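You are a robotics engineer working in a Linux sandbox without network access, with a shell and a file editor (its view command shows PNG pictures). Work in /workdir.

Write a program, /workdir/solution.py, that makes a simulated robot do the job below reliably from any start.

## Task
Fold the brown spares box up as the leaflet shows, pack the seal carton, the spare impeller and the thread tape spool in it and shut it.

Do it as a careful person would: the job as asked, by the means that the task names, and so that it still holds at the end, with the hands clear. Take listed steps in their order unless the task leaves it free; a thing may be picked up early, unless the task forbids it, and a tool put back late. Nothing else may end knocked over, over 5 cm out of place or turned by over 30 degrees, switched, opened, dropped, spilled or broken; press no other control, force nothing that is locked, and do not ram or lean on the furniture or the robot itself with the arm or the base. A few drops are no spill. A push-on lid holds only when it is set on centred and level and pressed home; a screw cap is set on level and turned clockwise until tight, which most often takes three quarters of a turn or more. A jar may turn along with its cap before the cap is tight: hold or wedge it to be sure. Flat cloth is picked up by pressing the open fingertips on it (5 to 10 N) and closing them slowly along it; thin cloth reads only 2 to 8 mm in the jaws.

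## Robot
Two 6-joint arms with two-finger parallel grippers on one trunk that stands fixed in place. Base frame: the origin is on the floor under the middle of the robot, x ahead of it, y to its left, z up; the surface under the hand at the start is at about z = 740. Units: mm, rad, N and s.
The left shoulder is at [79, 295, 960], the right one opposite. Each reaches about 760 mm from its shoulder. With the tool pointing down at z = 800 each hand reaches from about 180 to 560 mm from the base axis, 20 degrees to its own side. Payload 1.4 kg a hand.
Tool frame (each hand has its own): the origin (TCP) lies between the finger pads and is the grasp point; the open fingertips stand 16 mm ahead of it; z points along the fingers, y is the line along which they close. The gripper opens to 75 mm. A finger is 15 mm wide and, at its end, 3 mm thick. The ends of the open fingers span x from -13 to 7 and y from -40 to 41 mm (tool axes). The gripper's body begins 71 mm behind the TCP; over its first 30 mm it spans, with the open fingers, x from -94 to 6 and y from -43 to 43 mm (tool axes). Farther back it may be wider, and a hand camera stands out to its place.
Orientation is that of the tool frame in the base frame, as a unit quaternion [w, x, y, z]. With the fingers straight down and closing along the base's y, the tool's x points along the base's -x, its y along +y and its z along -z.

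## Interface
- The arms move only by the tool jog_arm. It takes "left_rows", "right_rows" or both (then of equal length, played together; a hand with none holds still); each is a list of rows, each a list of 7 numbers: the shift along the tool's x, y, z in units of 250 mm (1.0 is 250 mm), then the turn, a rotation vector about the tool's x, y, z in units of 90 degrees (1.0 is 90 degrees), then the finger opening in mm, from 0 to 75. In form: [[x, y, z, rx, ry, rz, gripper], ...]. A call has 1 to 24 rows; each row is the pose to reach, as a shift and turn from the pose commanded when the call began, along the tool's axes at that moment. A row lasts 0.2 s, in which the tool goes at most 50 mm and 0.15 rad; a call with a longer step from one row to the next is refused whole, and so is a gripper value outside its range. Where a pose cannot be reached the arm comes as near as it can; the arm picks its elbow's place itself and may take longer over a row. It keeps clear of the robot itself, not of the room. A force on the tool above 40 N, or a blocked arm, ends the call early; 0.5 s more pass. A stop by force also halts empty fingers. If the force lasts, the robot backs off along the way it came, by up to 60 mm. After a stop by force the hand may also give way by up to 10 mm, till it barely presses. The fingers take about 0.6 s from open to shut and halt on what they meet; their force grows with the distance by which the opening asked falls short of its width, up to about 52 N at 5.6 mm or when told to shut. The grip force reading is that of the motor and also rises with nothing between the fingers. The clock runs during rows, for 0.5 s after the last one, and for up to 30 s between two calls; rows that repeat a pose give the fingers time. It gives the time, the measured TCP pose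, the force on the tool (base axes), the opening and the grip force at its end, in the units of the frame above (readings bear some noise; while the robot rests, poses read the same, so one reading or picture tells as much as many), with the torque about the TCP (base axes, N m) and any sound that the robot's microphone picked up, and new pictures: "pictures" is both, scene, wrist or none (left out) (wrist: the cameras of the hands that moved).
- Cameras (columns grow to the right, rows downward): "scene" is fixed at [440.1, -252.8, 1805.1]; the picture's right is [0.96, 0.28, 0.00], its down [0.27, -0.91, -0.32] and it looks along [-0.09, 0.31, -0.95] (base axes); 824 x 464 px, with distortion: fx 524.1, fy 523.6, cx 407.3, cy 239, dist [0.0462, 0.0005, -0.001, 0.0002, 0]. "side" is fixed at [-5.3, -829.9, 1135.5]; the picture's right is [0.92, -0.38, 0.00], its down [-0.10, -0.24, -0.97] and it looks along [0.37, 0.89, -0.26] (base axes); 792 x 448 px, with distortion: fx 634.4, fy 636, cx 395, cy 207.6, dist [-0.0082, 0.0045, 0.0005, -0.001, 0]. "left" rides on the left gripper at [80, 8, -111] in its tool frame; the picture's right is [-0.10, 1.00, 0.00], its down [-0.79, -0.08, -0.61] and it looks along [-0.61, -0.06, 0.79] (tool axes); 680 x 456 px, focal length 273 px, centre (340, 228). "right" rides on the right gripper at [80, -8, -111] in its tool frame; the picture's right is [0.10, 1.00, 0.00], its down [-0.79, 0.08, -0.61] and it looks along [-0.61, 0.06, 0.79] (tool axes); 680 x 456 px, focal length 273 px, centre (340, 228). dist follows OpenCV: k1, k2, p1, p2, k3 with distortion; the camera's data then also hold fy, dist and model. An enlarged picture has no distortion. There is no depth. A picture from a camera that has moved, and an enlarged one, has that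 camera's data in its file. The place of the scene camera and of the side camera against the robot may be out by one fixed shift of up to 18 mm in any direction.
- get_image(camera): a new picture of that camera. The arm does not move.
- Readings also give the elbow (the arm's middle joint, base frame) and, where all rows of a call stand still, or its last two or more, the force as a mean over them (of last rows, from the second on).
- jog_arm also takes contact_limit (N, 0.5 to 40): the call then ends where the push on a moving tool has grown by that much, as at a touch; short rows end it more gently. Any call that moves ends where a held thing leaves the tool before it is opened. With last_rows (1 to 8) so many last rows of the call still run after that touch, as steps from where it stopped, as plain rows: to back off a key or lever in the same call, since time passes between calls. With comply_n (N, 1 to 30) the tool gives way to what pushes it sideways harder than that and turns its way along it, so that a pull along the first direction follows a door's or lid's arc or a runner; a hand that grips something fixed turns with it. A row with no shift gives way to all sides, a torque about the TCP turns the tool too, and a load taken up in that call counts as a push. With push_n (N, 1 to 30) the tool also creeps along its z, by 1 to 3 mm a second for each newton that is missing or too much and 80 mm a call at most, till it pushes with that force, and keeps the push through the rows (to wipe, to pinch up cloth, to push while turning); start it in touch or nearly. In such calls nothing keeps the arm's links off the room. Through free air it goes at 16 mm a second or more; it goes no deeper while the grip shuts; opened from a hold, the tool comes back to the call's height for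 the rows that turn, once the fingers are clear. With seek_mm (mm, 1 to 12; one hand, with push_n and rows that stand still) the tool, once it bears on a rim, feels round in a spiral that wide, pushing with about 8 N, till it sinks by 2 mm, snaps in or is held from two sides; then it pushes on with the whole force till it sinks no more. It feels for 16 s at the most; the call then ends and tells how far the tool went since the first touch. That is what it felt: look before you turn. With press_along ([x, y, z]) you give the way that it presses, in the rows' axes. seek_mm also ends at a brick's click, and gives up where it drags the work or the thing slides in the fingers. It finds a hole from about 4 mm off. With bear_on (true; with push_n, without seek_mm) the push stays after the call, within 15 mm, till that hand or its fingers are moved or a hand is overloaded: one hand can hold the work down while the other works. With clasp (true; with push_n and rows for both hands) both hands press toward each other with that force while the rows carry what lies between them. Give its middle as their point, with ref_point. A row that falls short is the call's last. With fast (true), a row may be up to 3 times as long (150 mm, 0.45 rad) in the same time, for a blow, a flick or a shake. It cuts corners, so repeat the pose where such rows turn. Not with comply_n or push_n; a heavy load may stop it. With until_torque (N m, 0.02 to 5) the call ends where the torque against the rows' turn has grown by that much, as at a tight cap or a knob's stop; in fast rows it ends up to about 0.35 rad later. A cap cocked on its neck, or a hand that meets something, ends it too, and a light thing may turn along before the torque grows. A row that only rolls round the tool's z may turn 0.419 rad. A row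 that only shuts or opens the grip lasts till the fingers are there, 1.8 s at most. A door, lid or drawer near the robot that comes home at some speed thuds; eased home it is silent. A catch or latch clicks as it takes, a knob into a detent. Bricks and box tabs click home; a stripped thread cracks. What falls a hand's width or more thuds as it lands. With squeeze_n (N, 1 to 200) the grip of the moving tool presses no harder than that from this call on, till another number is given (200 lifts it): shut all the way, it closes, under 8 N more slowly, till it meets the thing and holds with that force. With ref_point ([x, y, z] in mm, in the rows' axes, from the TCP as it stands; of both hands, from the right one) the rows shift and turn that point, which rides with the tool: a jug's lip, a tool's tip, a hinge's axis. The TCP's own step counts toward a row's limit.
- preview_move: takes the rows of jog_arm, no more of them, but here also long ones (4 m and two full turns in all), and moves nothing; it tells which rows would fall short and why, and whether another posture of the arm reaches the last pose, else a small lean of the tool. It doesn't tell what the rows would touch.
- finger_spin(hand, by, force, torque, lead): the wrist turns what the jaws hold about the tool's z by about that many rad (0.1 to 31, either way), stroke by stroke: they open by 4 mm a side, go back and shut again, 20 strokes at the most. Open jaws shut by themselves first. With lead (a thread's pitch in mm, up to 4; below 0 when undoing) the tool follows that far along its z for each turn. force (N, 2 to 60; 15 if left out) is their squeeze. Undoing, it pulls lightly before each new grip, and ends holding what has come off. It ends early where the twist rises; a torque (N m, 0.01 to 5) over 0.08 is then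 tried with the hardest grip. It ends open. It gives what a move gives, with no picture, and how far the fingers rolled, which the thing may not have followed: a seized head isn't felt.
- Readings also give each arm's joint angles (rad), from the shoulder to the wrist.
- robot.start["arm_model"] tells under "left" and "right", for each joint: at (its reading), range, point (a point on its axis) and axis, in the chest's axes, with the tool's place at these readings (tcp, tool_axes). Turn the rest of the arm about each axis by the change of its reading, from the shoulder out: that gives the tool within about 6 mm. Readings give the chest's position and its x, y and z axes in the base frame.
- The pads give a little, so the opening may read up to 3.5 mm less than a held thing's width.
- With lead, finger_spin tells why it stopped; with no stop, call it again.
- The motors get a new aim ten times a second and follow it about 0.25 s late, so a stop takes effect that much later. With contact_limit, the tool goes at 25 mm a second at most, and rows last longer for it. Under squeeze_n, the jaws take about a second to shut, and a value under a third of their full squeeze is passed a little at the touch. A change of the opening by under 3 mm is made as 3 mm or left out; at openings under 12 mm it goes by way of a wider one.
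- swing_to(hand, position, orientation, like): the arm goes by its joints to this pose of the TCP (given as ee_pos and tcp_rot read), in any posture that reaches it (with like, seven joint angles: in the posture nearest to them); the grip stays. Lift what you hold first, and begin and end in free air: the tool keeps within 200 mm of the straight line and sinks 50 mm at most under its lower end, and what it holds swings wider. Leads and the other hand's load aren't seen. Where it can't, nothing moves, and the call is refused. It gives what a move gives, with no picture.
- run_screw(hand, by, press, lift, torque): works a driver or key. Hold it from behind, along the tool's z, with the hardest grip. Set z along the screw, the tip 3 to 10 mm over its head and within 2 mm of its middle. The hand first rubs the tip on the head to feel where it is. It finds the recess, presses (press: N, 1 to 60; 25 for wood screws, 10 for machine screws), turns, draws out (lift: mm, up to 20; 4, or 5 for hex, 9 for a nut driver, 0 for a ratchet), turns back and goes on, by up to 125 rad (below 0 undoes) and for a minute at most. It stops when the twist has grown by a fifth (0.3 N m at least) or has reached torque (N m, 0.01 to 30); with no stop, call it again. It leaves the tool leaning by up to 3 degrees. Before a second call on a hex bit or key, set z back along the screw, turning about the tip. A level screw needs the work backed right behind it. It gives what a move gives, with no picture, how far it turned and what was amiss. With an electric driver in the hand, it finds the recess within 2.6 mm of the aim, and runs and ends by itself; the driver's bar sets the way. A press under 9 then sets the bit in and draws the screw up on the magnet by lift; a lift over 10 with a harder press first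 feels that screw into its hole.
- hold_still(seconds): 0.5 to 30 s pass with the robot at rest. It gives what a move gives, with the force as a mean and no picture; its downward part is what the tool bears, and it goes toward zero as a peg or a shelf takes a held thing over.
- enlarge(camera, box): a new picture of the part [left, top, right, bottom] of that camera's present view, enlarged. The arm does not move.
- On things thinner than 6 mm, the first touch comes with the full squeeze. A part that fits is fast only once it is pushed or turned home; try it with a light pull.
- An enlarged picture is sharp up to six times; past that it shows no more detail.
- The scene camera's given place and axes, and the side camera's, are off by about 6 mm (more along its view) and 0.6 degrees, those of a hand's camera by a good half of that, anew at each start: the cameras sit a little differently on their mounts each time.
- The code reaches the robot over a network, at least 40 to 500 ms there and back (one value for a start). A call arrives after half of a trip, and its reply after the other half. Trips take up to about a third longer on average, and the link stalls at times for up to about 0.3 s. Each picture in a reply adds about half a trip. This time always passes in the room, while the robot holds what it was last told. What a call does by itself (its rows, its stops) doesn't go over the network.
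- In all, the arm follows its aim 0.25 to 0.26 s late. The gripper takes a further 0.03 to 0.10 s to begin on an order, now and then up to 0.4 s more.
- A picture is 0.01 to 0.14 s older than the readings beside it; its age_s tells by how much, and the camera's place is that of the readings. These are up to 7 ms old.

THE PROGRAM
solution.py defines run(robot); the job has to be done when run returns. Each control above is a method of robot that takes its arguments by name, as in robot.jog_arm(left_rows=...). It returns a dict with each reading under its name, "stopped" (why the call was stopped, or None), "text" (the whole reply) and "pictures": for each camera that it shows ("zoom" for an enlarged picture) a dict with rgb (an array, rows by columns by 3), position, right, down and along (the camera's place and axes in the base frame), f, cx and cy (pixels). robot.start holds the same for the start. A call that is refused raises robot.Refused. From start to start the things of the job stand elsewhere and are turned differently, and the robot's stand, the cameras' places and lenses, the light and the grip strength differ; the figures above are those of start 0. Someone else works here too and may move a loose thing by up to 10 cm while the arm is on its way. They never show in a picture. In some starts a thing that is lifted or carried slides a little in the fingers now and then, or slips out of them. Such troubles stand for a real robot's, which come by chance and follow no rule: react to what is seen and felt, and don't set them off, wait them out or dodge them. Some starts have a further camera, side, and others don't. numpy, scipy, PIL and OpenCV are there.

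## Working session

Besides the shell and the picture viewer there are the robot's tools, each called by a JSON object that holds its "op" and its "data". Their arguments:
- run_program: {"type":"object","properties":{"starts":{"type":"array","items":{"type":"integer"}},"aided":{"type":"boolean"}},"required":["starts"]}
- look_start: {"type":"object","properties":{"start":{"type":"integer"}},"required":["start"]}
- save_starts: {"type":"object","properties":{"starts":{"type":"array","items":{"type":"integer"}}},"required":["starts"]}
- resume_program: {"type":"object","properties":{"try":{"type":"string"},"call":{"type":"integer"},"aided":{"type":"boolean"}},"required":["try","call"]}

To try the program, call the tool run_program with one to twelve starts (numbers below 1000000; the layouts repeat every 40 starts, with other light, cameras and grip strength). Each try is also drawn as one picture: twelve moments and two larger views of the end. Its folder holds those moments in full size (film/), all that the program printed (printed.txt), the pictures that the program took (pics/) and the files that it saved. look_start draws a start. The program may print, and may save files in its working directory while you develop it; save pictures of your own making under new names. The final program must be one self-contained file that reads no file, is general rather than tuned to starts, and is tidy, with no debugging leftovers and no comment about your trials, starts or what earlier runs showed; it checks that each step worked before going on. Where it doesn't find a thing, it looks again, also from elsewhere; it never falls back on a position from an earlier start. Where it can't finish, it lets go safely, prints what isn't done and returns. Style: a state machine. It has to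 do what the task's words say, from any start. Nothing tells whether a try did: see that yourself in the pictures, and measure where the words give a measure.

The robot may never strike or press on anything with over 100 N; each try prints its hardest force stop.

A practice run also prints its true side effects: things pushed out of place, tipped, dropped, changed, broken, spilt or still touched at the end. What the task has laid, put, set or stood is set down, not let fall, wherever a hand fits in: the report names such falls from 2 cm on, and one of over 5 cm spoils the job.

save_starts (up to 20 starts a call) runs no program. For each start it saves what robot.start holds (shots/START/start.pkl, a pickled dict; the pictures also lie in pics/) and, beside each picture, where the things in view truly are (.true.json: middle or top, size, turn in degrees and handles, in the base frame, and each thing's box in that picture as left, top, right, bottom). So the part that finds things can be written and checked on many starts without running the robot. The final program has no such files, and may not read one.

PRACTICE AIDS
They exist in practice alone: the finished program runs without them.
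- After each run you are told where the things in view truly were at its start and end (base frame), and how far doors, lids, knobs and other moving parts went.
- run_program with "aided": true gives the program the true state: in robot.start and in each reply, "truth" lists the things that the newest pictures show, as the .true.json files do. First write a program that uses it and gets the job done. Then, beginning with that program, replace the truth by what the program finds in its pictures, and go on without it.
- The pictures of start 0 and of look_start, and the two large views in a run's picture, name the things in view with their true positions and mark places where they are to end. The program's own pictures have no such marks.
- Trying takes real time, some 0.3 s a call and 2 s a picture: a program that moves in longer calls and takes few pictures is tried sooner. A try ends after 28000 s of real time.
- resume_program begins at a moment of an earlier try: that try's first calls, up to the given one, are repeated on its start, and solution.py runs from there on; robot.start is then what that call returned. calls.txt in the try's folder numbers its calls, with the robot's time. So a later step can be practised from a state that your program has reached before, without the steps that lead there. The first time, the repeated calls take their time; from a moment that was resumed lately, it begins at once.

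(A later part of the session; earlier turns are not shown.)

```bash
cd /workdir && sed -n 1200,1589p job.py
```

```text
            if rig.clicks:
                break
            rig.move(hand, dict(grip=15, rows=3), self.leg(way.astride(16, 0, 12), rows=3), squeeze_n=200)
            rig.move(hand, dict(grip=0, rows=7), squeeze_n=squeeze)
            for push in (16, 22, 26, 29, 32):
                if not rig.clicks:
                    rig.move(hand, dict(force=-push * Z), dict(rows=4))
            self.note(' drag', squeeze, rig.arms[hand].force[2], hand=hand, truth=True)
            rig.move(hand, dict(force=0 * Z))
        rig.move(hand, self.leg(way.pose(-3.5, 12, 0), grip=40 if rig.clicks else 75, rows=5), self.leg(way.pose(-3.5, 80, 0), step=10),
                 dict(grip=75, rows=2), squeeze_n=200)
        self.measure(hand, 1 if rig.clicks else 8, way.outcomes[-5:], **way.LOCKED)

    def roll(self):
        hand, way, hold = self.prepare([Roll(side, lean) for side in (1, -1) for lean in (0, 10)], holds(100, 150))
        self.rig.park(hand)
        self.hold(other(hand), hold)
        if self.belief.angles()['T'] < 35 and self.belief.angles()['F'] < 12:
            self.raise_wall(hand, way)
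        if self.belief.angles()['T'] < 35 and self.belief.angles()['F'] > 12:
            self.break_top(hand, way)
        if self.belief.angles()['T'] > 35 and self.belief.angles()['F'] < 75:
            self.tuck(hand, way)
        if self.belief.angles()['F'] > 75 and not self.rig.clicks:
            self.approach(hand, way.pose(-3.5, 80, 0), 75)
            self.rig.move(hand, self.leg(way.pose(-3.5, 9, 0), grip=36, step=10))
            self.clamp(hand, way)
        self.let_go(other(hand), hold)

    def grasp_wall(self, hand, way, press=5):
        self.approach(hand, way.pose(45), way.GAP)
        self.rig.move(hand, self.leg(way.pose(), step=10), dict(grip=0, rows=5))
        self.has_wall(hand)
        self.rig.move(hand, self.leg(way.pose(), force=-press * Z))
        self.belief.box_nudged(4, 2)

    def has_wall(self, hand):
        if not 6 < self.rig.arms[hand].gap < 14:
            raise Trouble('the front wall is not between the fingers')

    def release_wall(self, hand, way):
        self.rig.move(hand, dict(force=0 * Z), dict(grip=26, rows=4), self.leg(way.pose(32), step=12))

    def raise_back_wall(self):
        """The wall springs half way back when the box is set down again."""
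        rig = self.rig
        hand, way, _ = self.prepare(wall_grasps(Tip, self.belief.angles()['base']))

        def tip_to(angle):
            rig.move(hand, *[self.leg(way.at(a), force=-np.interp(a, [45, way.TOP], [.5, 4]) * Z) for a in between(way.start, angle, 4)])
            way.start = angle
            self.note(' tipped', angle, self.miss(hand, way.pose()), hand=hand, truth=True)
            self.has_wall(hand)

        self.grasp_wall(hand, way, .5)
        tip_to(way.TOP)
        rig.dwell(12)
        self.has_wall(hand)
        tip_to(0)
        self.release_wall(hand, way)
        rig.move(hand, self.leg(way.pose(60), grip=75))
        self.belief.expect(.1, base=0)
        self.belief.expect(3, lid=0)
        self.measure(hand, 6, [{'B': 0}, {'B': 20}], B=way.REST)

    def fold_one(self, names):
        """A wing would turn the box, so the other hand holds it; the flap only presses it on the bench."""
        rig, angles = self.rig, self.belief.angles()
        hand, way, hold = self.prepare([Fold(name, angles, flip, lean) for name in names for flip in (1, -1)
                                        for lean in (0, 16, 32, 46)], () if 'flap' in names else wall_grasps())
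        if hold:
            rig.park(hand)
            self.grasp_wall(other(hand), hold)
        self.approach(hand, way.at(way.start(), 60), 75)
        way.angles = self.belief.angles()
        start, rest = way.start(), springs_back_to(way.top)
        self.note(' before', way.angles['B'], way.angles['lid'], way.angles[way.name], hand=hand, truth=True)
        rig.move(hand, self.leg(way.at(start), step=10))
        rig.settle(hand, 2)
        self.note(' astride', hand=hand, truth=True)
        rig.move(hand, dict(grip=4, rows=10), dict(rows=2), dict(grip=0), dict(rows=2))
        self.note(' closed', self.miss(hand, way.at(start)), hand=hand, truth=True)
        if not self.has_card(hand):
            raise Trouble(f'panel {way.name} is not between the fingers')
        rig.move(hand, *[self.leg(way.at(a)) for a in between(start, way.top, 4)])
        rig.dwell(12)
        self.note(' held', self.miss(hand, way.at(way.top)), hand=hand, truth=True)
        short = not self.has_card(hand) or np.linalg.norm(self.miss(hand, way.at(way.top))) > 10
        rig.move(hand, *[self.leg(way.at(a)) for a in between(way.top, rest, 4)])
        rig.move(hand, dict(grip=30, rows=4), self.leg(way.at(rest, 35), step=10), self.leg(way.at(rest, 60), grip=75))
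        if hold:
            self.release_wall(other(hand), hold)
        self.belief.expect(3, B=way.angles['B'], lid=way.angles['lid'])
        self.measure(hand, 4, way.outcomes[:4], **{way.name: rest - 25 * short})

    def push_lid(self, hand, way, path):
        """Gives how far the fingertips end from where they should, in the box frame."""
        Rb = self.belief.box()[0]
        for a, b in zip(path, path[1:]):
            steps = np.linspace(a, b, int(np.abs(np.subtract(b, a) / [5, 5, 5, 7]).max()) + 2)[1:]
            self.rig.move(hand, *[self.leg(way.at(*k), grip=k[3], force=Rb @ way.push(*k), point=way.rear * k[3] / 2 * Y) for k in steps])
            self.note(' lid', b, self.miss(hand, way.at(*b)), hand=hand, truth=True)
        return self.miss(hand, way.at(*path[-1]))

    def push_lid_upright(self):
        """One hand holds the front wall while the other pushes the back wall and the lid up against the ears."""
        rig, angles = self.rig, self.belief.angles()
        ways = [Shut(angles, side, lean, u) for side in (1, -1) for u in (-25, 0, 25) for lean in (-12, 0, 12, 25)]
        hand, way, hold = self.prepare(ways, wall_grasps())
        rig.park(hand)
        self.grasp_wall(other(hand), hold)
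        self.approach(hand, way.at(*way.start, 70), 75)
        angles = self.belief.angles()
        start = np.array([angles['B'], angles['lid'], -35, 75])
        rig.move(hand, self.leg(way.at(*start - [3, 0, 0, 0]), step=10))
        if self.push_lid(hand, way, [start, *way.RAISE])[1] > 6:
            raise Trouble('something keeps the lid from coming upright')
        rig.dwell(5)
        return hand, way, hold

    def lower(self, hand, way):
        """Lowers a part into the box in stages, and takes it out again if the hand comes to rest on a wall."""
        self.rig.move(hand, self.leg(way.pose(way.ABOVE - 6)))
        for up in (45, 28, 5):
            self.rig.move(hand, self.leg(way.pose(up), step=6), dict())
            if up > 5 and self.miss(hand, way.pose(up))[2] < 14:
                self.rig.settle(hand, 1.5)
            if self.miss(hand, way.pose(up))[2] > (8 if up > 5 else 20):
                self.rig.move(hand, self.leg(way.pose(way.ABOVE), step=8))
                raise Trouble('something keeps the hand from coming down into the box')
            self.note('  lower', up, self.miss(hand, way.pose(up)))

    def make_handy(self, part):
        """Brings a part to where a hand can take it in a way that also fits into the box."""
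        carrier = self.carrier
        if carrier.move_aside(part):
            return
        around = cKDTree(shell([-100, -100, 0], [100, 100, 200], 20) + [*part.place[:2], BENCH])
        if carrier.failed:
            carrier.failed = []
        elif self.planner.distance_from(around, self.belief.x[None, Belief.BOX])[0] > 14:
            carrier.pull(part)
        else:       # the box is in the way
            ways = handles('LR', self.belief.angles())
            for way in ways:
                way.reserved = dict.fromkeys(HANDS, around)
            self.prepare(ways)

    def pack(self, part):
        scout, carrier = self.scout, self.carrier
        needed = {lean: carrier.room_needed(part, lean) for lean in Put.LEANS}
        ways = [Put(part, direction, lean, needed[lean], scout.packed_beside(part)) for lean in needed if needed[lean]
                for direction in part.directions()]
        ways = [way for way in ways if way.fits]
        if not ways:
            return self.make_handy(part)
        hand, way, _ = self.prepare(ways)
        place = part.place
        take = next(iter(carrier.takes(hand, part, [way.take.lean], carrier.trees(hand, part))), None)
        if take is None:
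            return None
        carrier.pick(hand, part, take)
        try:
            self.approach(hand, way.pose(way.ABOVE), 0)
            carrier.still_holds(hand, part)
            self.lower(hand, way)
        except Trouble:
            carrier.still_holds(hand, part)
            carrier.set_down(hand, part, take, place)
            raise
        borne = self.miss(hand, way.pose(5))[2]     # by the floor or by another part
        self.leave(hand, way, part, 4 if borne < 2.5 else 8 + borne)

    def reseat(self, part):
        self.reseated[part] += 1
        ways = [Reseat(part, direction, lean, self.scout.packed_beside(part)) for lean in Put.LEANS for direction in part.directions()]
        hand, way, _ = self.prepare([way for way in ways if way.fits])
        self.approach(hand, way.pose(way.ABOVE), way.gap)
        self.lower(hand, way)
        self.rig.move(hand, dict(grip=0, rows=7), squeeze_n=Rig.PART_SQUEEZE)
        self.leave(hand, way, part, 9)

    def leave(self, hand, way, part, up):
        """Edges a part at some height to its place in the box, sets it down and looks whether it is there."""
        rig, scout = self.rig, self.scout
        rig.move(hand, self.leg(way.pose(up), step=3), self.leg(way.pose(up, way.final), step=3))
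        if self.miss(hand, way.pose(up, way.final))[2] < 3:     # or else it does not hang free
            rig.settle(hand, 2)
        rig.move(hand, self.leg(way.pose(way.LOWEST, way.final), step=3))
        self.note(' put', part.name, way.final, hand=hand, truth=True)
        self.carrier.release(hand, way.gap, way.ABOVE)
        self.belief.box_nudged(2, 1)
        rig.move(hand, dict(grip=75, rows=2))
        R, t = self.belief.box()
        scout.put_down(part, (R @ way.lands + t) * [1, 1, 0] + self.belief.x[Belief.BOX][2] * Z, way.lands)
        if part not in scout.spot_parts(rig.glance(hand)):
            scout.put_down(part, None)
        self.note(' packed', part.name, part.spot, truth=True)

    def shut(self):
        rig = self.rig
        hand, way, hold = self.push_lid_upright()
        path = way.CLOSE.copy()
        too_high = self.push_lid(hand, way, path[:4])[2]        # then the jaws lie nearer to the crease and have to shut further
        path[4:7, 3] = np.clip(path[3, 3] - 1.3 * too_high - 2 * self.planner.failures(hand, way), 22, path[3, 3])
        ahead = self.push_lid(hand, way, path[3:5])[1]
        self.release_wall(other(hand), hold)
        rig.park(other(hand))
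        if self.push_lid(hand, way, path[4:6])[1] > ahead + 7:
            self.tight = ['L', 'R']
            self.push_lid(hand, way, path[5:1:-1])
            raise Trouble('a wing does not go in')
        if self.push_lid(hand, way, path[5:7])[2] > 6:
            self.push_lid(hand, way, path[6:3:-1])
            raise Trouble('the flap does not go in')
        self.push_lid(hand, way, path[6:9])
        self.press_lid(hand, way)

    def press_lid(self, hand, way):
        """Holds the lid down for a while, so that its creases take a set."""
        rig, down = self.rig, way.CLOSE[-1]
        self.push_lid(hand, way, way.CLOSE[-2:])
        rig.move(hand, self.leg(way.at(*down), force=-8 * Z))
        rig.dwell(15)
        self.note(' pressed', hand=hand, truth=True)
        self.lid_went_down = self.miss(hand, way.at(*down))[2] < 6
        rig.move(hand, dict(force=0 * Z, rows=3), self.leg(way.at(*down, 12), step=2), self.leg(way.at(*down, 70), grip=75, step=6))
        if not self.lid_went_down:
            raise Trouble('something keeps the lid from going down')
        self.measure(hand, 3, way.outcomes[-3:-1], **way.SHUT)

    def shut_fully(self):
        hand, way, _ = self.prepare([PressShut(self.belief.angles(), side, lean, 0) for side in (1, -1) for lean in (-12, 0, 12, 25)])
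        self.approach(hand, way.at(*way.CLOSE[-2], 50), 75)
        self.press_lid(hand, way)


# ---------------------------------------------------------------- the state machine

class State(Enum):
    SURVEY = 'finding the blank and the parts'
    SIDES = 'standing the sides up'
    BACK_EARS = 'turning the back ears in'
    FRONT_EARS = 'turning the front ears in'
    FRONT_WALL = 'rolling the front wall over the ears'
    BACK_WALL = 'raising the back wall'
    WINGS = 'folding the wings and the flap'
    PACK = 'packing the parts'
    SHUT = 'shutting the lid'
    RECOVER = 'letting go and looking anew'
    DONE = 'done'


class Job:
    """Each state checks whether its step is done and passes on, or else has a go at it and stays."""

    GOES = 20       # in any one state

    def __init__(self, robot):
        self.rig = Rig(robot)
        self.belief, self.scout = self.rig.belief, Scout(self.rig)
        self.folder = Folder(self.rig, self.scout)
        self.state = self.interrupted = State.SURVEY
        self.goes = Counter()

    @property
    def troubles(self):
        """What a step may raise; a picture that makes no sense may also upset the reckoning."""
        return Trouble, self.rig.robot.Refused, ArithmeticError, LookupError, ValueError, cv2.error

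    def run(self):
        while self.state is not State.DONE:
            self.goes[self.state] += 1
            if self.goes[self.state] > self.GOES * (2 if self.state is State.RECOVER else 1):
                return self.give_up()
            try:
                self.state = getattr(self, self.state.name.lower())()
            except self.troubles as trouble:
                print(f'While {self.state.value}: {trouble}.')
                if self.state is not State.RECOVER:
                    self.interrupted = self.state
                    self.folder.planner.note_failure()
                self.state = State.RECOVER
        print('The box is folded, packed and shut.')

    def short_of(self, **angles):
        return [name for name, angle in angles.items() if self.belief.angles()[name] < angle]

    def survey(self):
        self.scout.survey()
        return State.SIDES

    def sides(self):
        names = self.short_of(L=83, R=83)
        if not names:
            return State.BACK_EARS
        self.folder.stand(names)
        return State.SIDES

    def back_ears(self):
        names = self.short_of(LB=76, RB=76)
        if not names:
            return State.FRONT_EARS
        self.folder.turn_an_ear(names)
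        return State.BACK_EARS

    def front_ears(self):
        names = self.short_of(LF=76, RF=76)
        if not names:
            return State.FRONT_WALL
        if len(names) == 2 and self.short_of(I=13):     # later the ears would be in the hand's way
            self.folder.lift_inner_wall()
        else:
            self.folder.turn_an_ear(names)
        return State.FRONT_EARS

    def front_wall(self):
        if self.rig.clicks and not self.short_of(F=82):
            self.belief.expect(.5, **Roll.LOCKED, L=89.7, R=89.7, LF=89.6, RF=89.6)
            return State.BACK_WALL
        self.folder.roll()
        return State.FRONT_WALL

    def back_wall(self):
        if self.short_of(base=12):
            self.belief.expect(.1, base=0)
            if not self.short_of(B=28):
                return State.WINGS
        self.folder.raise_back_wall()
        return State.BACK_WALL

    def wings(self):
        names = self.short_of(LW=82, RW=82) or self.short_of(flap=62)
        if not names:
            return State.PACK
        self.folder.fold_one(names)
        return State.WINGS

    def pack(self):
        for part in self.scout.parts:
            self.scout.locate(part)
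            if part.spot is None:
                self.folder.pack(part)
                return State.PACK
        self.scout.count_packed()
        if any(part.spot is None for part in self.scout.parts):
            return State.PACK
        for part in self.scout.parts:
            if part.in_the_way() and self.folder.reseated[part] < 3:
                self.folder.reseat(part)
                return State.PACK
        return State.SHUT

    def shut(self):
        if self.folder.tight:
            self.folder.ease_out(self.folder.tight.pop())
            return State.SHUT
        if self.short_of(B=78, lid=74):
            self.folder.shut()
            return State.SHUT
        if self.short_of(B=83, lid=88) or not self.folder.lid_went_down:
            self.folder.shut_fully()
            return State.SHUT
        for hand in HANDS:
            self.rig.park(hand)
        return State.DONE

    def let_go(self):
        last = self.rig.last_moved
        for hand in (last, other(last)):
            self.rig.back_off(hand)
        for hand in (last, other(last)):
            self.rig.park(hand)

    def recover(self):
        self.let_go()
        if self.interrupted is not State.SURVEY:
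            self.scout.look_round(self.folder.outcomes)
        return self.interrupted

    def give_up(self):
        with suppress(*self.troubles):
            self.let_go()
        steps = list(State)[:-2]
        first = steps.index(self.interrupted if self.state is State.RECOVER else self.state)
        print('Not done:', '; '.join(state.value for state in steps[first:]))


def run(robot):
    Job(robot).run()
```

```bash
cd /workdir && ls runs | tail -30 && for d in runs/11[0134]*; do grep -h -A1 "^ roll" $d/printed.txt | cut -c1-170 | sed "s|^|$(basename $d) |"; done | head -120
```

```text
111_start252
111_start253
111_start257
111_start258
112_start247
113_start260
113_start261
113_start262
113_start264
113_start266
113_start268
113_start269
113_start272
113_start288
113_start290
113_start294
113_start295
114_start270
114_start273
114_start274
114_start275
114_start276
114_start277
114_start278
114_start279
114_start285
114_start289
114_start292
114_start297
115_start270
```

```bash
cd /workdir && cat stub.py && cat jd.py | head -80 && cat lint.py
```

```text
import sys; sys.path.insert(0,'/workdir')
from jd import *
def run(robot):
    J,d=start(robot); J.GOES=10
    go(J)
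import sys; sys.path.insert(0,'/workdir')
from dev import *
import job,time
from job import *
def hook(J,d):
    def note(*a,hand=None,truth=False):
        if a==('SAVE',):
            if DUMP[0]: d.save(); print('SAVE',J.rig.robot.n)
            return
        t=' '.join(str(round(x,2) if isinstance(x,float) else x) for x in a)
        d.say(t,hand) if truth and d.aided else print(t)
    Folder.note=Carrier.note=staticmethod(note)
def start(robot,name=None,aided=True,dump=True):
    """name: pickle file of a saved Job"""
    DUMP[0]=dump and type(robot).__name__!='Fake'
    if name is None: J=Job(Count(robot)); extra=None
    else:
        J,n,extra=pickle.load(open(name if '/' in name else glob.glob(f'/workdir/runs/{name[:3]}_start{name.split("_")[1]}/s{name.split("_")[2]}.pkl')[0],'rb')); J.rig.robot=Count(robot,n)
        B=J.belief
        if len(B.x)==59: B.x=np.insert(B.x,45,0); B.P=np.insert(np.insert(B.P,45,0,0),45,0,1); B.P[45,45]=.01
        if type(robot).__name__=='Fake':
            for h,a in J.rig.arms.items(): robot.cmd[h]=a.command; robot.q[h]=a.q; robot.g[h]=a.gap
    for k in('chosen','failed','barred'): J.folder.planner.__dict__.setdefault(k,[])
    J.folder.__dict__.setdefault('reseated',Counter()); J.folder.__dict__.setdefault('lid_went_down',False)
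    d=Dev(J.rig,aided and 'truth' in robot.start); hook(J,d)
    if extra: d.ang={**extra[0],**d.ang}; d.th={**extra[1],**d.th}; d.said=extra[2]
    def save():
        r=J.rig; rob=r.robot; r.robot=None; r.reply={k:v for k,v in r.reply.items() if k!='pictures'}; p=J.folder.planner; keep=p.field,p.things; p.field=p.things=p.grid=None
        pickle.dump((J,rob.n,(d.ang,d.th,d.said)),open(f's{rob.n}.pkl','wb')); r.robot=rob; p.field,p.things=keep
    for st in State:
        def wrap(fn,st=st):
            def g(self):
                b=self.belief.x[Belief.BOX]; print(f'== {st.name} call {self.rig.robot.n} t={self.rig.reply["time"]:.0f} box ({b[0]:.0f},{b[1]:.0f},{deg(b[2]):.0f})')
                if DUMP[0]: self.goes[st]-=1; save(); self.goes[st]+=1
                if STOP[0] and STOP[0](self): raise Halt
                try: return fn(self)
                except (ArithmeticError,LookupError,ValueError,cv2.error):
                    import traceback; print('CRASH',traceback.format_exc()); raise
            g.orig=fn; return g
        k=st.name.lower()
        if hasattr(Job,k): fn=getattr(Job,k); setattr(Job,k,wrap(getattr(fn,'orig',fn)))
    d.save=save
    return J,d
STOP=[None]
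class Halt(Exception): pass
def go(J):
    if type(J.rig.robot.robot).__name__=='Fake':
        try: J.run()
        except Halt: print('halted')
        return
    import contextlib,traceback
    with open('log.txt','w',buffering=1) as f,contextlib.redirect_stdout(f):
        try: J.run()
        except Halt: print('halted')
        except Exception: print('CRASH',traceback.format_exc())
    L=open('log.txt').read().split('\n')
    print('\n'.join(l[:110] for l in L if l.startswith(('While','Not done','The box is','CRASH')))[-700:])
import ast,collections,sys
src=open('final.py').read(); T=ast.parse(src)
load=collections.Counter(); store=collections.Counter()
for n in ast.walk(T):
    if isinstance(n,ast.Attribute): (load if isinstance(n.ctx,ast.Load) else store)[n.attr]+=1
    elif isinstance(n,ast.Name): (load if isinstance(n.ctx,ast.Load) else store)[n.id]+=1
    elif isinstance(n,(ast.FunctionDef,ast.ClassDef)): store[n.name]+=1
    elif isinstance(n,ast.alias): store[n.asname or n.name]+=1
print('never read:',[k for k in store if not load[k] and not k.startswith('__')])
for f in ast.walk(T):
    if isinstance(f,ast.FunctionDef):
        st={n.id for n in ast.walk(f) if isinstance(n,ast.Name) and isinstance(n.ctx,ast.Store)}|{a.arg for a in f.args.args}
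        ld={n.id for n in ast.walk(f) if isinstance(n,ast.Name) and isinstance(n.ctx,ast.Load)}
        if st-ld-{'_','self'}: print(f.name,f.lineno,st-ld-{'_','self'})
L=src.split('\n'); print(collections.Counter(min(len(l)//10*10,160) for l in L if len(l)>=120))
for i,l in enumerate(L):
    if len(l)>140: print(i+1,len(l),l.strip())
```

```bash
cd /workdir && for d in runs/11[0134]*; do grep -h "roll " $d/log.txt | cut -c1-230 | sed "s|^|$(basename $d) |"; done | head -80
```

```text
110_start203  roll [2.  0.8 0.5] {'L': 90.1, 'T': 97.2, 'B': -0.0, 'R': 90.1, 'LF': 90.0, 'I': 52.9, 'RF': 90.1} [343, 235] 151.0 [  2.  -50.2  10.6] F[-0.3  0.5  2.9] g35.7/1.3 hold 10.8
110_start204  roll [ 1.1  1.7 -1. ] {'B': -0.0, 'L': 90.3, 'R': 90.3, 'T': 97.9, 'LF': 90.5, 'RF': 90.4, 'I': 51.8} [469, 232] 177.0 [  1.1 -49.3   9. ] F[-0.5  1.   2.3] g36.0/1.9 hold 10.1
110_start206  roll [0.7 1.3 1. ] {'R': 90.0, 'B': -0.0, 'F': 89.4, 'T': 97.2, 'I': 53.4, 'L': 90.0} [382, 278] -158.0 [  0.7 -49.7  10. ] F[0.3 2.2 2.9] g35.3/1.5 hold 11.5
110_start211  roll [0.6 0.4 1.2] {'R': 90.3, 'RF': 90.5, 'B': -0.0, 'T': 97.9, 'I': 53.0, 'L': 90.2} [334, 292] 157.0 [  0.6 -50.6  11.2] F[-0.7  1.5  4.6] g34.7/1.0 hold 11.9
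110_start216  roll [-0.3  1.5  0.5] {'B': -0.0, 'L': 90.0, 'F': 89.2, 'R': 90.0, 'T': 97.2, 'I': 54.4} [384, 256] -157.0 [ -0.3 -49.5   9.5] F[0.5 0.8 2.8] g34.7/1.9 hold 11.0
110_start219  roll [-1.3  1.8  2. ] {'B': -0.0, 'L': 90.2, 'R': 90.0, 'T': 97.4, 'I': 52.1} [423, 227] -145.0 [ -1.3 -49.2  11. ] F[ 1.2 -0.5  4.4] g36.0/2.1 hold 10.2
110_start223  roll [-1.1  0.7  0.6] {'B': -0.0, 'L': 90.0, 'R': 90.0, 'T': 96.9, 'I': 53.5} [392, 297] -155.0 [ -1.1 -50.3   9.6] F[-0.7  0.2  6.4] g35.8/1.6 hold 9.3
110_start225  roll [-0.4 -0.3 -1. ] {'L': 90.1, 'R': 90.1, 'T': 97.3, 'LF': 90.2, 'RF': 90.1, 'I': 53.3} [378, 322] 175.0 [ -0.4 -51.3   9. ] F[ 0.5 -0.4  3. ] g35.4/1.8 hold 14.0
110_start227  roll [1.6 0.  1.1] {'B': -0.0, 'L': 90.3, 'R': 90.3, 'T': 97.9, 'I': 52.0} [358, 379] -171.0 [  1.6 -51.   11.2] F[0.1 0.2 3.7] g35.6/1.1 hold 9.8
110_start230  roll [ 2.   1.1 -0. ] {'R': 90.2, 'RF': 89.8, 'B': -0.0, 'T': 96.9, 'I': 53.4, 'L': 90.2, 'LF': 89.8} [446, 320] -180.0 [  2.  -49.9  10. ] F[-0.3  1.   2.2] g35.5/3.9 hold 11.7
110_start231  roll [-0.2  0.7  6. ] {'L': 90.2, 'LF': 91.1, 'B': -0.0, 'T': 97.8, 'I': 51.4, 'R': 90.2, 'RF': 91.0} [510, 189] 174.0 [ -0.2 -50.3  16. ] F[-0.2  0.2  5.8] g34.2/2.2 hold 11.5
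111_start240  roll [1.5 1.  0.3] {'B': -0.0, 'R': 90.1, 'L': 90.0, 'T': 97.5, 'RF': 90.0, 'I': 52.4} [330, 224] 152.0 [  1.5 -50.   10.3] F[-1.1  0.8  3.9] g36.0/1.8 hold 11.8
111_start241  roll [-1.2  2.1  2.9] {'B': -0.0, 'L': 90.2, 'R': 90.0, 'T': 97.6, 'LF': 90.0, 'I': 52.1} [377, 65] 23.0 [ -1.2 -48.9  12.9] F[0.3 0.1 4.6] g35.8/1.4 hold 10.7
111_start242  roll [1.3 1.1 1.8] {'L': 90.0, 'B': -0.0, 'T': 97.6, 'I': 53.1, 'R': 90.0} [392, 184] 155.0 [  1.3 -49.9  11.8] F[ 0.3 -0.2  4.9] g35.1/1.2 hold 14.0
111_start245  roll [-1.4  2.   0.3] {'B': -0.0, 'R': 90.1, 'L': 90.0, 'T': 97.5, 'RF': 89.6, 'LF': 89.6, 'I': 53.1} [340, 62] -171.0 [ -1.4 -49.    9.3] F[ 0.1 -0.9  3.5] g35.5/1.6 hold 12.0
111_start247  roll [ 3.4  0.9 -2.9] {'B': -0.0, 'L': 90.3, 'R': 90.0, 'T': 97.1, 'LF': 90.3, 'RF': 89.6, 'I': 53.8} [454, 187] 163.0 [  3.4 -50.1   7.1] F[-0.   1.   3.6] g35.3/1.6 hold 12.6
111_start249  roll [0.7 1.7 1.2] {'L': 90.2, 'LF': 90.3, 'B': -0.0, 'T': 97.8, 'I': 52.8, 'R': 90.2, 'RF': 90.2} [398, -23] -1.0 [  0.7 -49.3  11.2] F[1.2 0.2 4. ] g35.4/1.0 hold 10.3
111_start251  roll [ 2.4  1.2 -2.1] {'R': 90.1, 'RF': 89.7, 'B': -0.0, 'T': 97.7, 'I': 53.0, 'L': 90.2, 'LF': 89.7} [376, 369] 180.0 [  2.4 -49.8   7.9] F[-1.1  0.6  2.2] g35.3/2.0 hold 10.9
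111_start252  roll [ 0.2 -1.6 -4.5] {'B': -0.0, 'F': 88.7, 'R': 90.0, 'L': 90.0, 'T': 95.9, 'LF': 89.5, 'I': 54.9} [421, 237] -145.0 [  0.2 -52.6   5.5] F[-0.6 -0.5  1. ] g27.8/7.8 hold 11.3
111_start253  roll [1.1 1.5 3.8] {'L': 90.1, 'B': -0.0, 'T': 97.4, 'I': 50.8, 'R': 90.0} [328, 18] 4.0 [  1.1 -49.5  13.8] F[-0.2 -0.3  4.4] g35.8/1.1 hold 13.3
111_start257  roll [2.2 0.9 1.1] {'B': -0.0, 'L': 90.3, 'R': 90.3, 'T': 97.9, 'LF': 90.7, 'RF': 90.7, 'I': 52.1} [402, 241] 166.0 [  2.2 -50.1  11.2] F[1.2 1.  4.4] g35.6/1.2 hold 11.9
111_start258  roll [-0.4  0.5  2.2] {'B': -0.0, 'R': 90.1, 'L': 90.0, 'T': 97.8, 'RF': 89.8, 'I': 51.7} [394, 377] -177.0 [ -0.4 -50.5  12.2] F[-0.2  0.8  2.9] g36.0/0.9 hold 9.4
113_start260  roll [-0.4  2.1  1.6] {'L': 90.0, 'LF': 89.6, 'T': 96.9, 'I': 52.7, 'R': 90.0} [420, 46] 19.0 [ -0.4 -48.9  11.6] F[0.2 0.9 4.1] g33.9/0.8 hold 11.4
113_start261  roll [-0.6  1.   5.1] {'B': -0.0, 'L': 90.2, 'R': 90.1, 'T': 97.7, 'LF': 91.1, 'I': 51.0, 'RF': 90.2} [346, 76] 34.0 [ -0.6 -50.   15.1] F[-1.8  1.3  6.8] g34.4/1.6 hold 10.9
113_start262  roll [ 0.1 -0.2  4.1] {'R': 90.1, 'B': -0.0, 'T': 97.5, 'I': 53.8, 'L': 90.1} [333, 74] 21.0 [  0.1 -51.2  14.2] F[-1.3  0.1  4.4] g34.3/0.9 hold 10.4
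113_start264  roll [1.  2.  0.5] {'L': 90.0, 'R': 90.0, 'T': 97.5, 'LF': 89.6, 'RF': 89.6, 'I': 52.5} [368, 346] -168.0 [  1.  -49.   10.6] F[-0.3  0.1  3.4] g35.9/1.7 hold 10.8
113_start266  roll [-2.9  1.2  7.2] {'L': 90.1, 'LF': 90.0, 'B': -0.0, 'T': 97.4, 'I': 48.7, 'R': 90.0} [432, 24] 28.0 [ -2.9 -49.8  17.2] F[-0.8  0.3  4.1] g35.0/1.5 hold 10.8
113_start268  roll [-0.6  1.3  3.6] {'R': 90.2, 'RF': 89.7, 'B': -0.0, 'T': 97.7, 'I': 50.9, 'L': 90.1} [471, -11] 20.0 [ -0.6 -49.7  13.7] F[0.8 1.1 3. ] g35.7/1.5 hold 9.0
113_start269  roll [1.5 1.6 2.4] {'R': 90.0, 'B': -0.0, 'RF': 89.6, 'F': 89.4, 'L': 90.0, 'T': 97.0, 'I': 53.2} [480, 255] 173.0 [  1.5 -49.4  12.4] F[-1.   1.   3.7] g35.4/0.5 hold 11.6
113_start272  roll [-2.7  0.2  3.7] {'B': -0.0, 'R': 90.1, 'L': 90.2, 'T': 97.9, 'LF': 90.1, 'I': 51.4} [417, 24] 29.0 [ -2.7 -50.8  13.8] F[-0.9  1.2  3.6] g34.5/1.3 hold 12.1
113_start288  roll [1.4 1.4 1.1] {'R': 90.0, 'B': -0.0, 'F': 88.9, 'T': 96.8, 'I': 52.9, 'L': 90.0, 'LF': 89.6} [335, -9] -2.0 [  1.4 -49.6  11.1] F[-0.8  1.4  2.5] g36.2/1.0 hold 11.8
113_start290  roll [ 1.2 -5.9 39.7] {'RF': 87.8, 'B': -2.6, 'F': 72.9, 'T': 22.3, 'I': 94.4, 'lid': 1.8, 'L': 87.5, 'LF': 87.8} [408, 21] 8.0 tilt 1 742.0 [  1.2 -56.9  49.7] F[-2.  -0.8 22.1] g53.0/49.9 hold 9.5
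113_start290  roll [-1.9 -1.1 -3.6] {'R': 88.6, 'B': -0.0, 'F': 88.0, 'T': 65.6, 'I': 84.7} [403, 31] 8.0 [ -1.9 -52.1   6.4] F[-0.3  1.1  2. ] g35.7/0.6 hold 11.3
113_start294  roll [0.9 1.6 1.3] {'B': -0.0, 'L': 90.3, 'R': 90.0, 'LF': 91.4, 'T': 97.8, 'I': 51.8} [418, 231] 158.0 [  0.9 -49.4  11.3] F[-1.1  0.9  4.3] g36.0/1.3 hold 11.6
113_start295  roll [-1.5  1.9  3.8] {'L': 90.3, 'LF': 90.8, 'B': -0.0, 'T': 97.8, 'I': 50.7, 'R': 90.2} [399, 29] 24.0 [ -1.5 -49.1  13.9] F[-1.2  1.1  4.4] g36.0/1.1 hold 11.8
114_start270  roll [ 4.3  0.3 -2.9] {'R': 90.2, 'RF': 89.9, 'B': -0.0, 'T': 97.5, 'I': 52.7, 'L': 90.2, 'LF': 90.0} [449, 318] 180.0 [  4.3 -50.7   7.1] F[ 0.3 -0.4  3.4] g35.8/1.7 hold 10.6
114_start273  roll [0.5 0.8 5.3] {'B': -0.0, 'L': 90.3, 'R': 90.0, 'F': 90.4, 'T': 98.0, 'I': 50.4} [375, 54] 14.0 [  0.5 -50.2  15.4] F[-0.2  0.5  4.3] g35.7/1.6 hold 11.4
114_start274  roll [-0.5  0.7  2.5] {'B': -0.0, 'R': 90.0, 'L': 90.2, 'T': 97.8, 'LF': 90.3, 'I': 52.1} [405, 32] 31.0 [ -0.5 -50.3  12.5] F[0.7 0.7 3.1] g35.6/1.2 hold 11.0
114_start275  roll [1.  1.3 0.2] {'L': 90.0, 'B': -0.0, 'T': 97.8, 'I': 52.2, 'R': 90.0} [363, 326] 176.0 [  1.  -49.7  10.2] F[-1.   1.6  2.1] g36.0/2.2 hold 10.8
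114_start276  roll [0.3 2.2 3.6] {'B': -0.0, 'R': 90.1, 'F': 89.5, 'L': 90.1, 'T': 97.4, 'RF': 90.4, 'LF': 90.4, 'I': 50.8} [486, 253] 178.0 [  0.3 -48.8  13.7] F[-0.4  1.6  3.4] g36.3/0.9 hold 12.4
114_start277  roll [ -1.9 -37.3   2.5] {'LF': 84.1, 'B': -0.2, 'F': 0.0, 'T': 112.8, 'I': 29.4, 'RF': 88.2} [394, 101] 149.0 [ -1.9 -88.3  12.5] F[ 0.8 -6.   5.1] g35.8/3.2 hold 11.8
114_start277  roll [ 1.8 -5.7  8.5] {'LF': 85.7, 'B': 8.6, 'F': 59.6, 'T': 16.7, 'I': 83.7, 'lid': -0.0} [387, 94] 150.0 tilt 9 751.0 [  1.8 -56.7  18.5] F[ 2.3 -4.8  7.6] g49.8/51.4 hold 9.9
114_start277  roll [ 2.2 -3.9  5.9] {'F': 61.6, 'T': 16.5, 'I': 95.9, 'lid': -0.0} [387, 97] 151.0 tilt 7 750.0 [  2.2 -54.9  15.9] F[-2.5 -2.9  7.8] g51.4/53.4 hold 10.5
114_start277  roll [ 0.8 -3.1 -2.3] {'LF': 97.5, 'B': -0.0, 'F': 72.5, 'T': 14.3, 'I': 104.2, 'lid': 0.0, 'R': 89.5, 'RF': 91.2} [386, 98] 151.0 [  0.8 -54.1   7.7] F[-2.2 -1.   2.5] g49.3/52.7 hold 9.2
114_start277  roll [ 3.8  0.8 -3.5] {'LF': 89.4, 'B': -0.0, 'F': 88.0, 'T': 65.4, 'I': 86.0, 'RF': 89.4} [387, 99] 151.0 [  3.8 -50.2   6.5] F[0.4 1.1 1.6] g34.6/1.0 hold 9.9
114_start278  roll [-0.2  0.2  2.2] {'T': 97.7, 'I': 53.1, 'R': 90.3, 'L': 90.1, 'B': -0.0} [408, 31] 177.0 [ -0.2 -50.8  12.2] F[0.9 0.3 4.9] g34.2/0.9 hold 12.6
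114_start279  roll [1.5 0.4 2.1] {'B': -0.0, 'R': 90.1, 'L': 90.1, 'T': 97.4, 'RF': 89.9, 'LF': 90.2, 'I': 53.5} [435, 281] 172.0 [  1.5 -50.6  12.1] F[-0.1  0.8  3.7] g34.7/1.0 hold 12.2
114_start285  roll [1.  2.2 2.5] {'B': -0.0, 'R': 90.0, 'L': 90.2, 'T': 97.8, 'RF': 89.7, 'LF': 89.7, 'I': 51.9} [375, -19] -1.0 [  1.  -48.8  12.6] F[-0.   0.1  4.1] g35.6/1.3 hold 10.3
114_start289  roll [-1.4  2.1  4.9] {'L': 90.0, 'B': -0.0, 'T': 97.7, 'I': 50.9, 'R': 90.1, 'RF': 89.7} [402, 73] 160.0 [ -1.4 -48.9  14.9] F[ 0.  -0.7  4.6] g35.5/1.9 hold 9.9
114_start292  roll [-1.3  0.1  2.9] {'B': -0.0, 'R': 90.1, 'T': 97.6, 'L': 90.0, 'RF': 90.0, 'I': 50.7} [421, 224] -144.0 [ -1.3 -50.9  11.9] F[1.2 1.2 5.1] g36.1/1.4 hold 9.7
114_start297  roll [0.9 0.8 1. ] {'B': -0.0, 'L': 90.1, 'R': 90.2, 'T': 97.2, 'LF': 89.9, 'RF': 90.5, 'I': 53.9} [401, 240] 166.0 [  0.9 -50.2  11.1] F[-1.2  0.5  4.1] g34.9/1.8 hold 11.7
```

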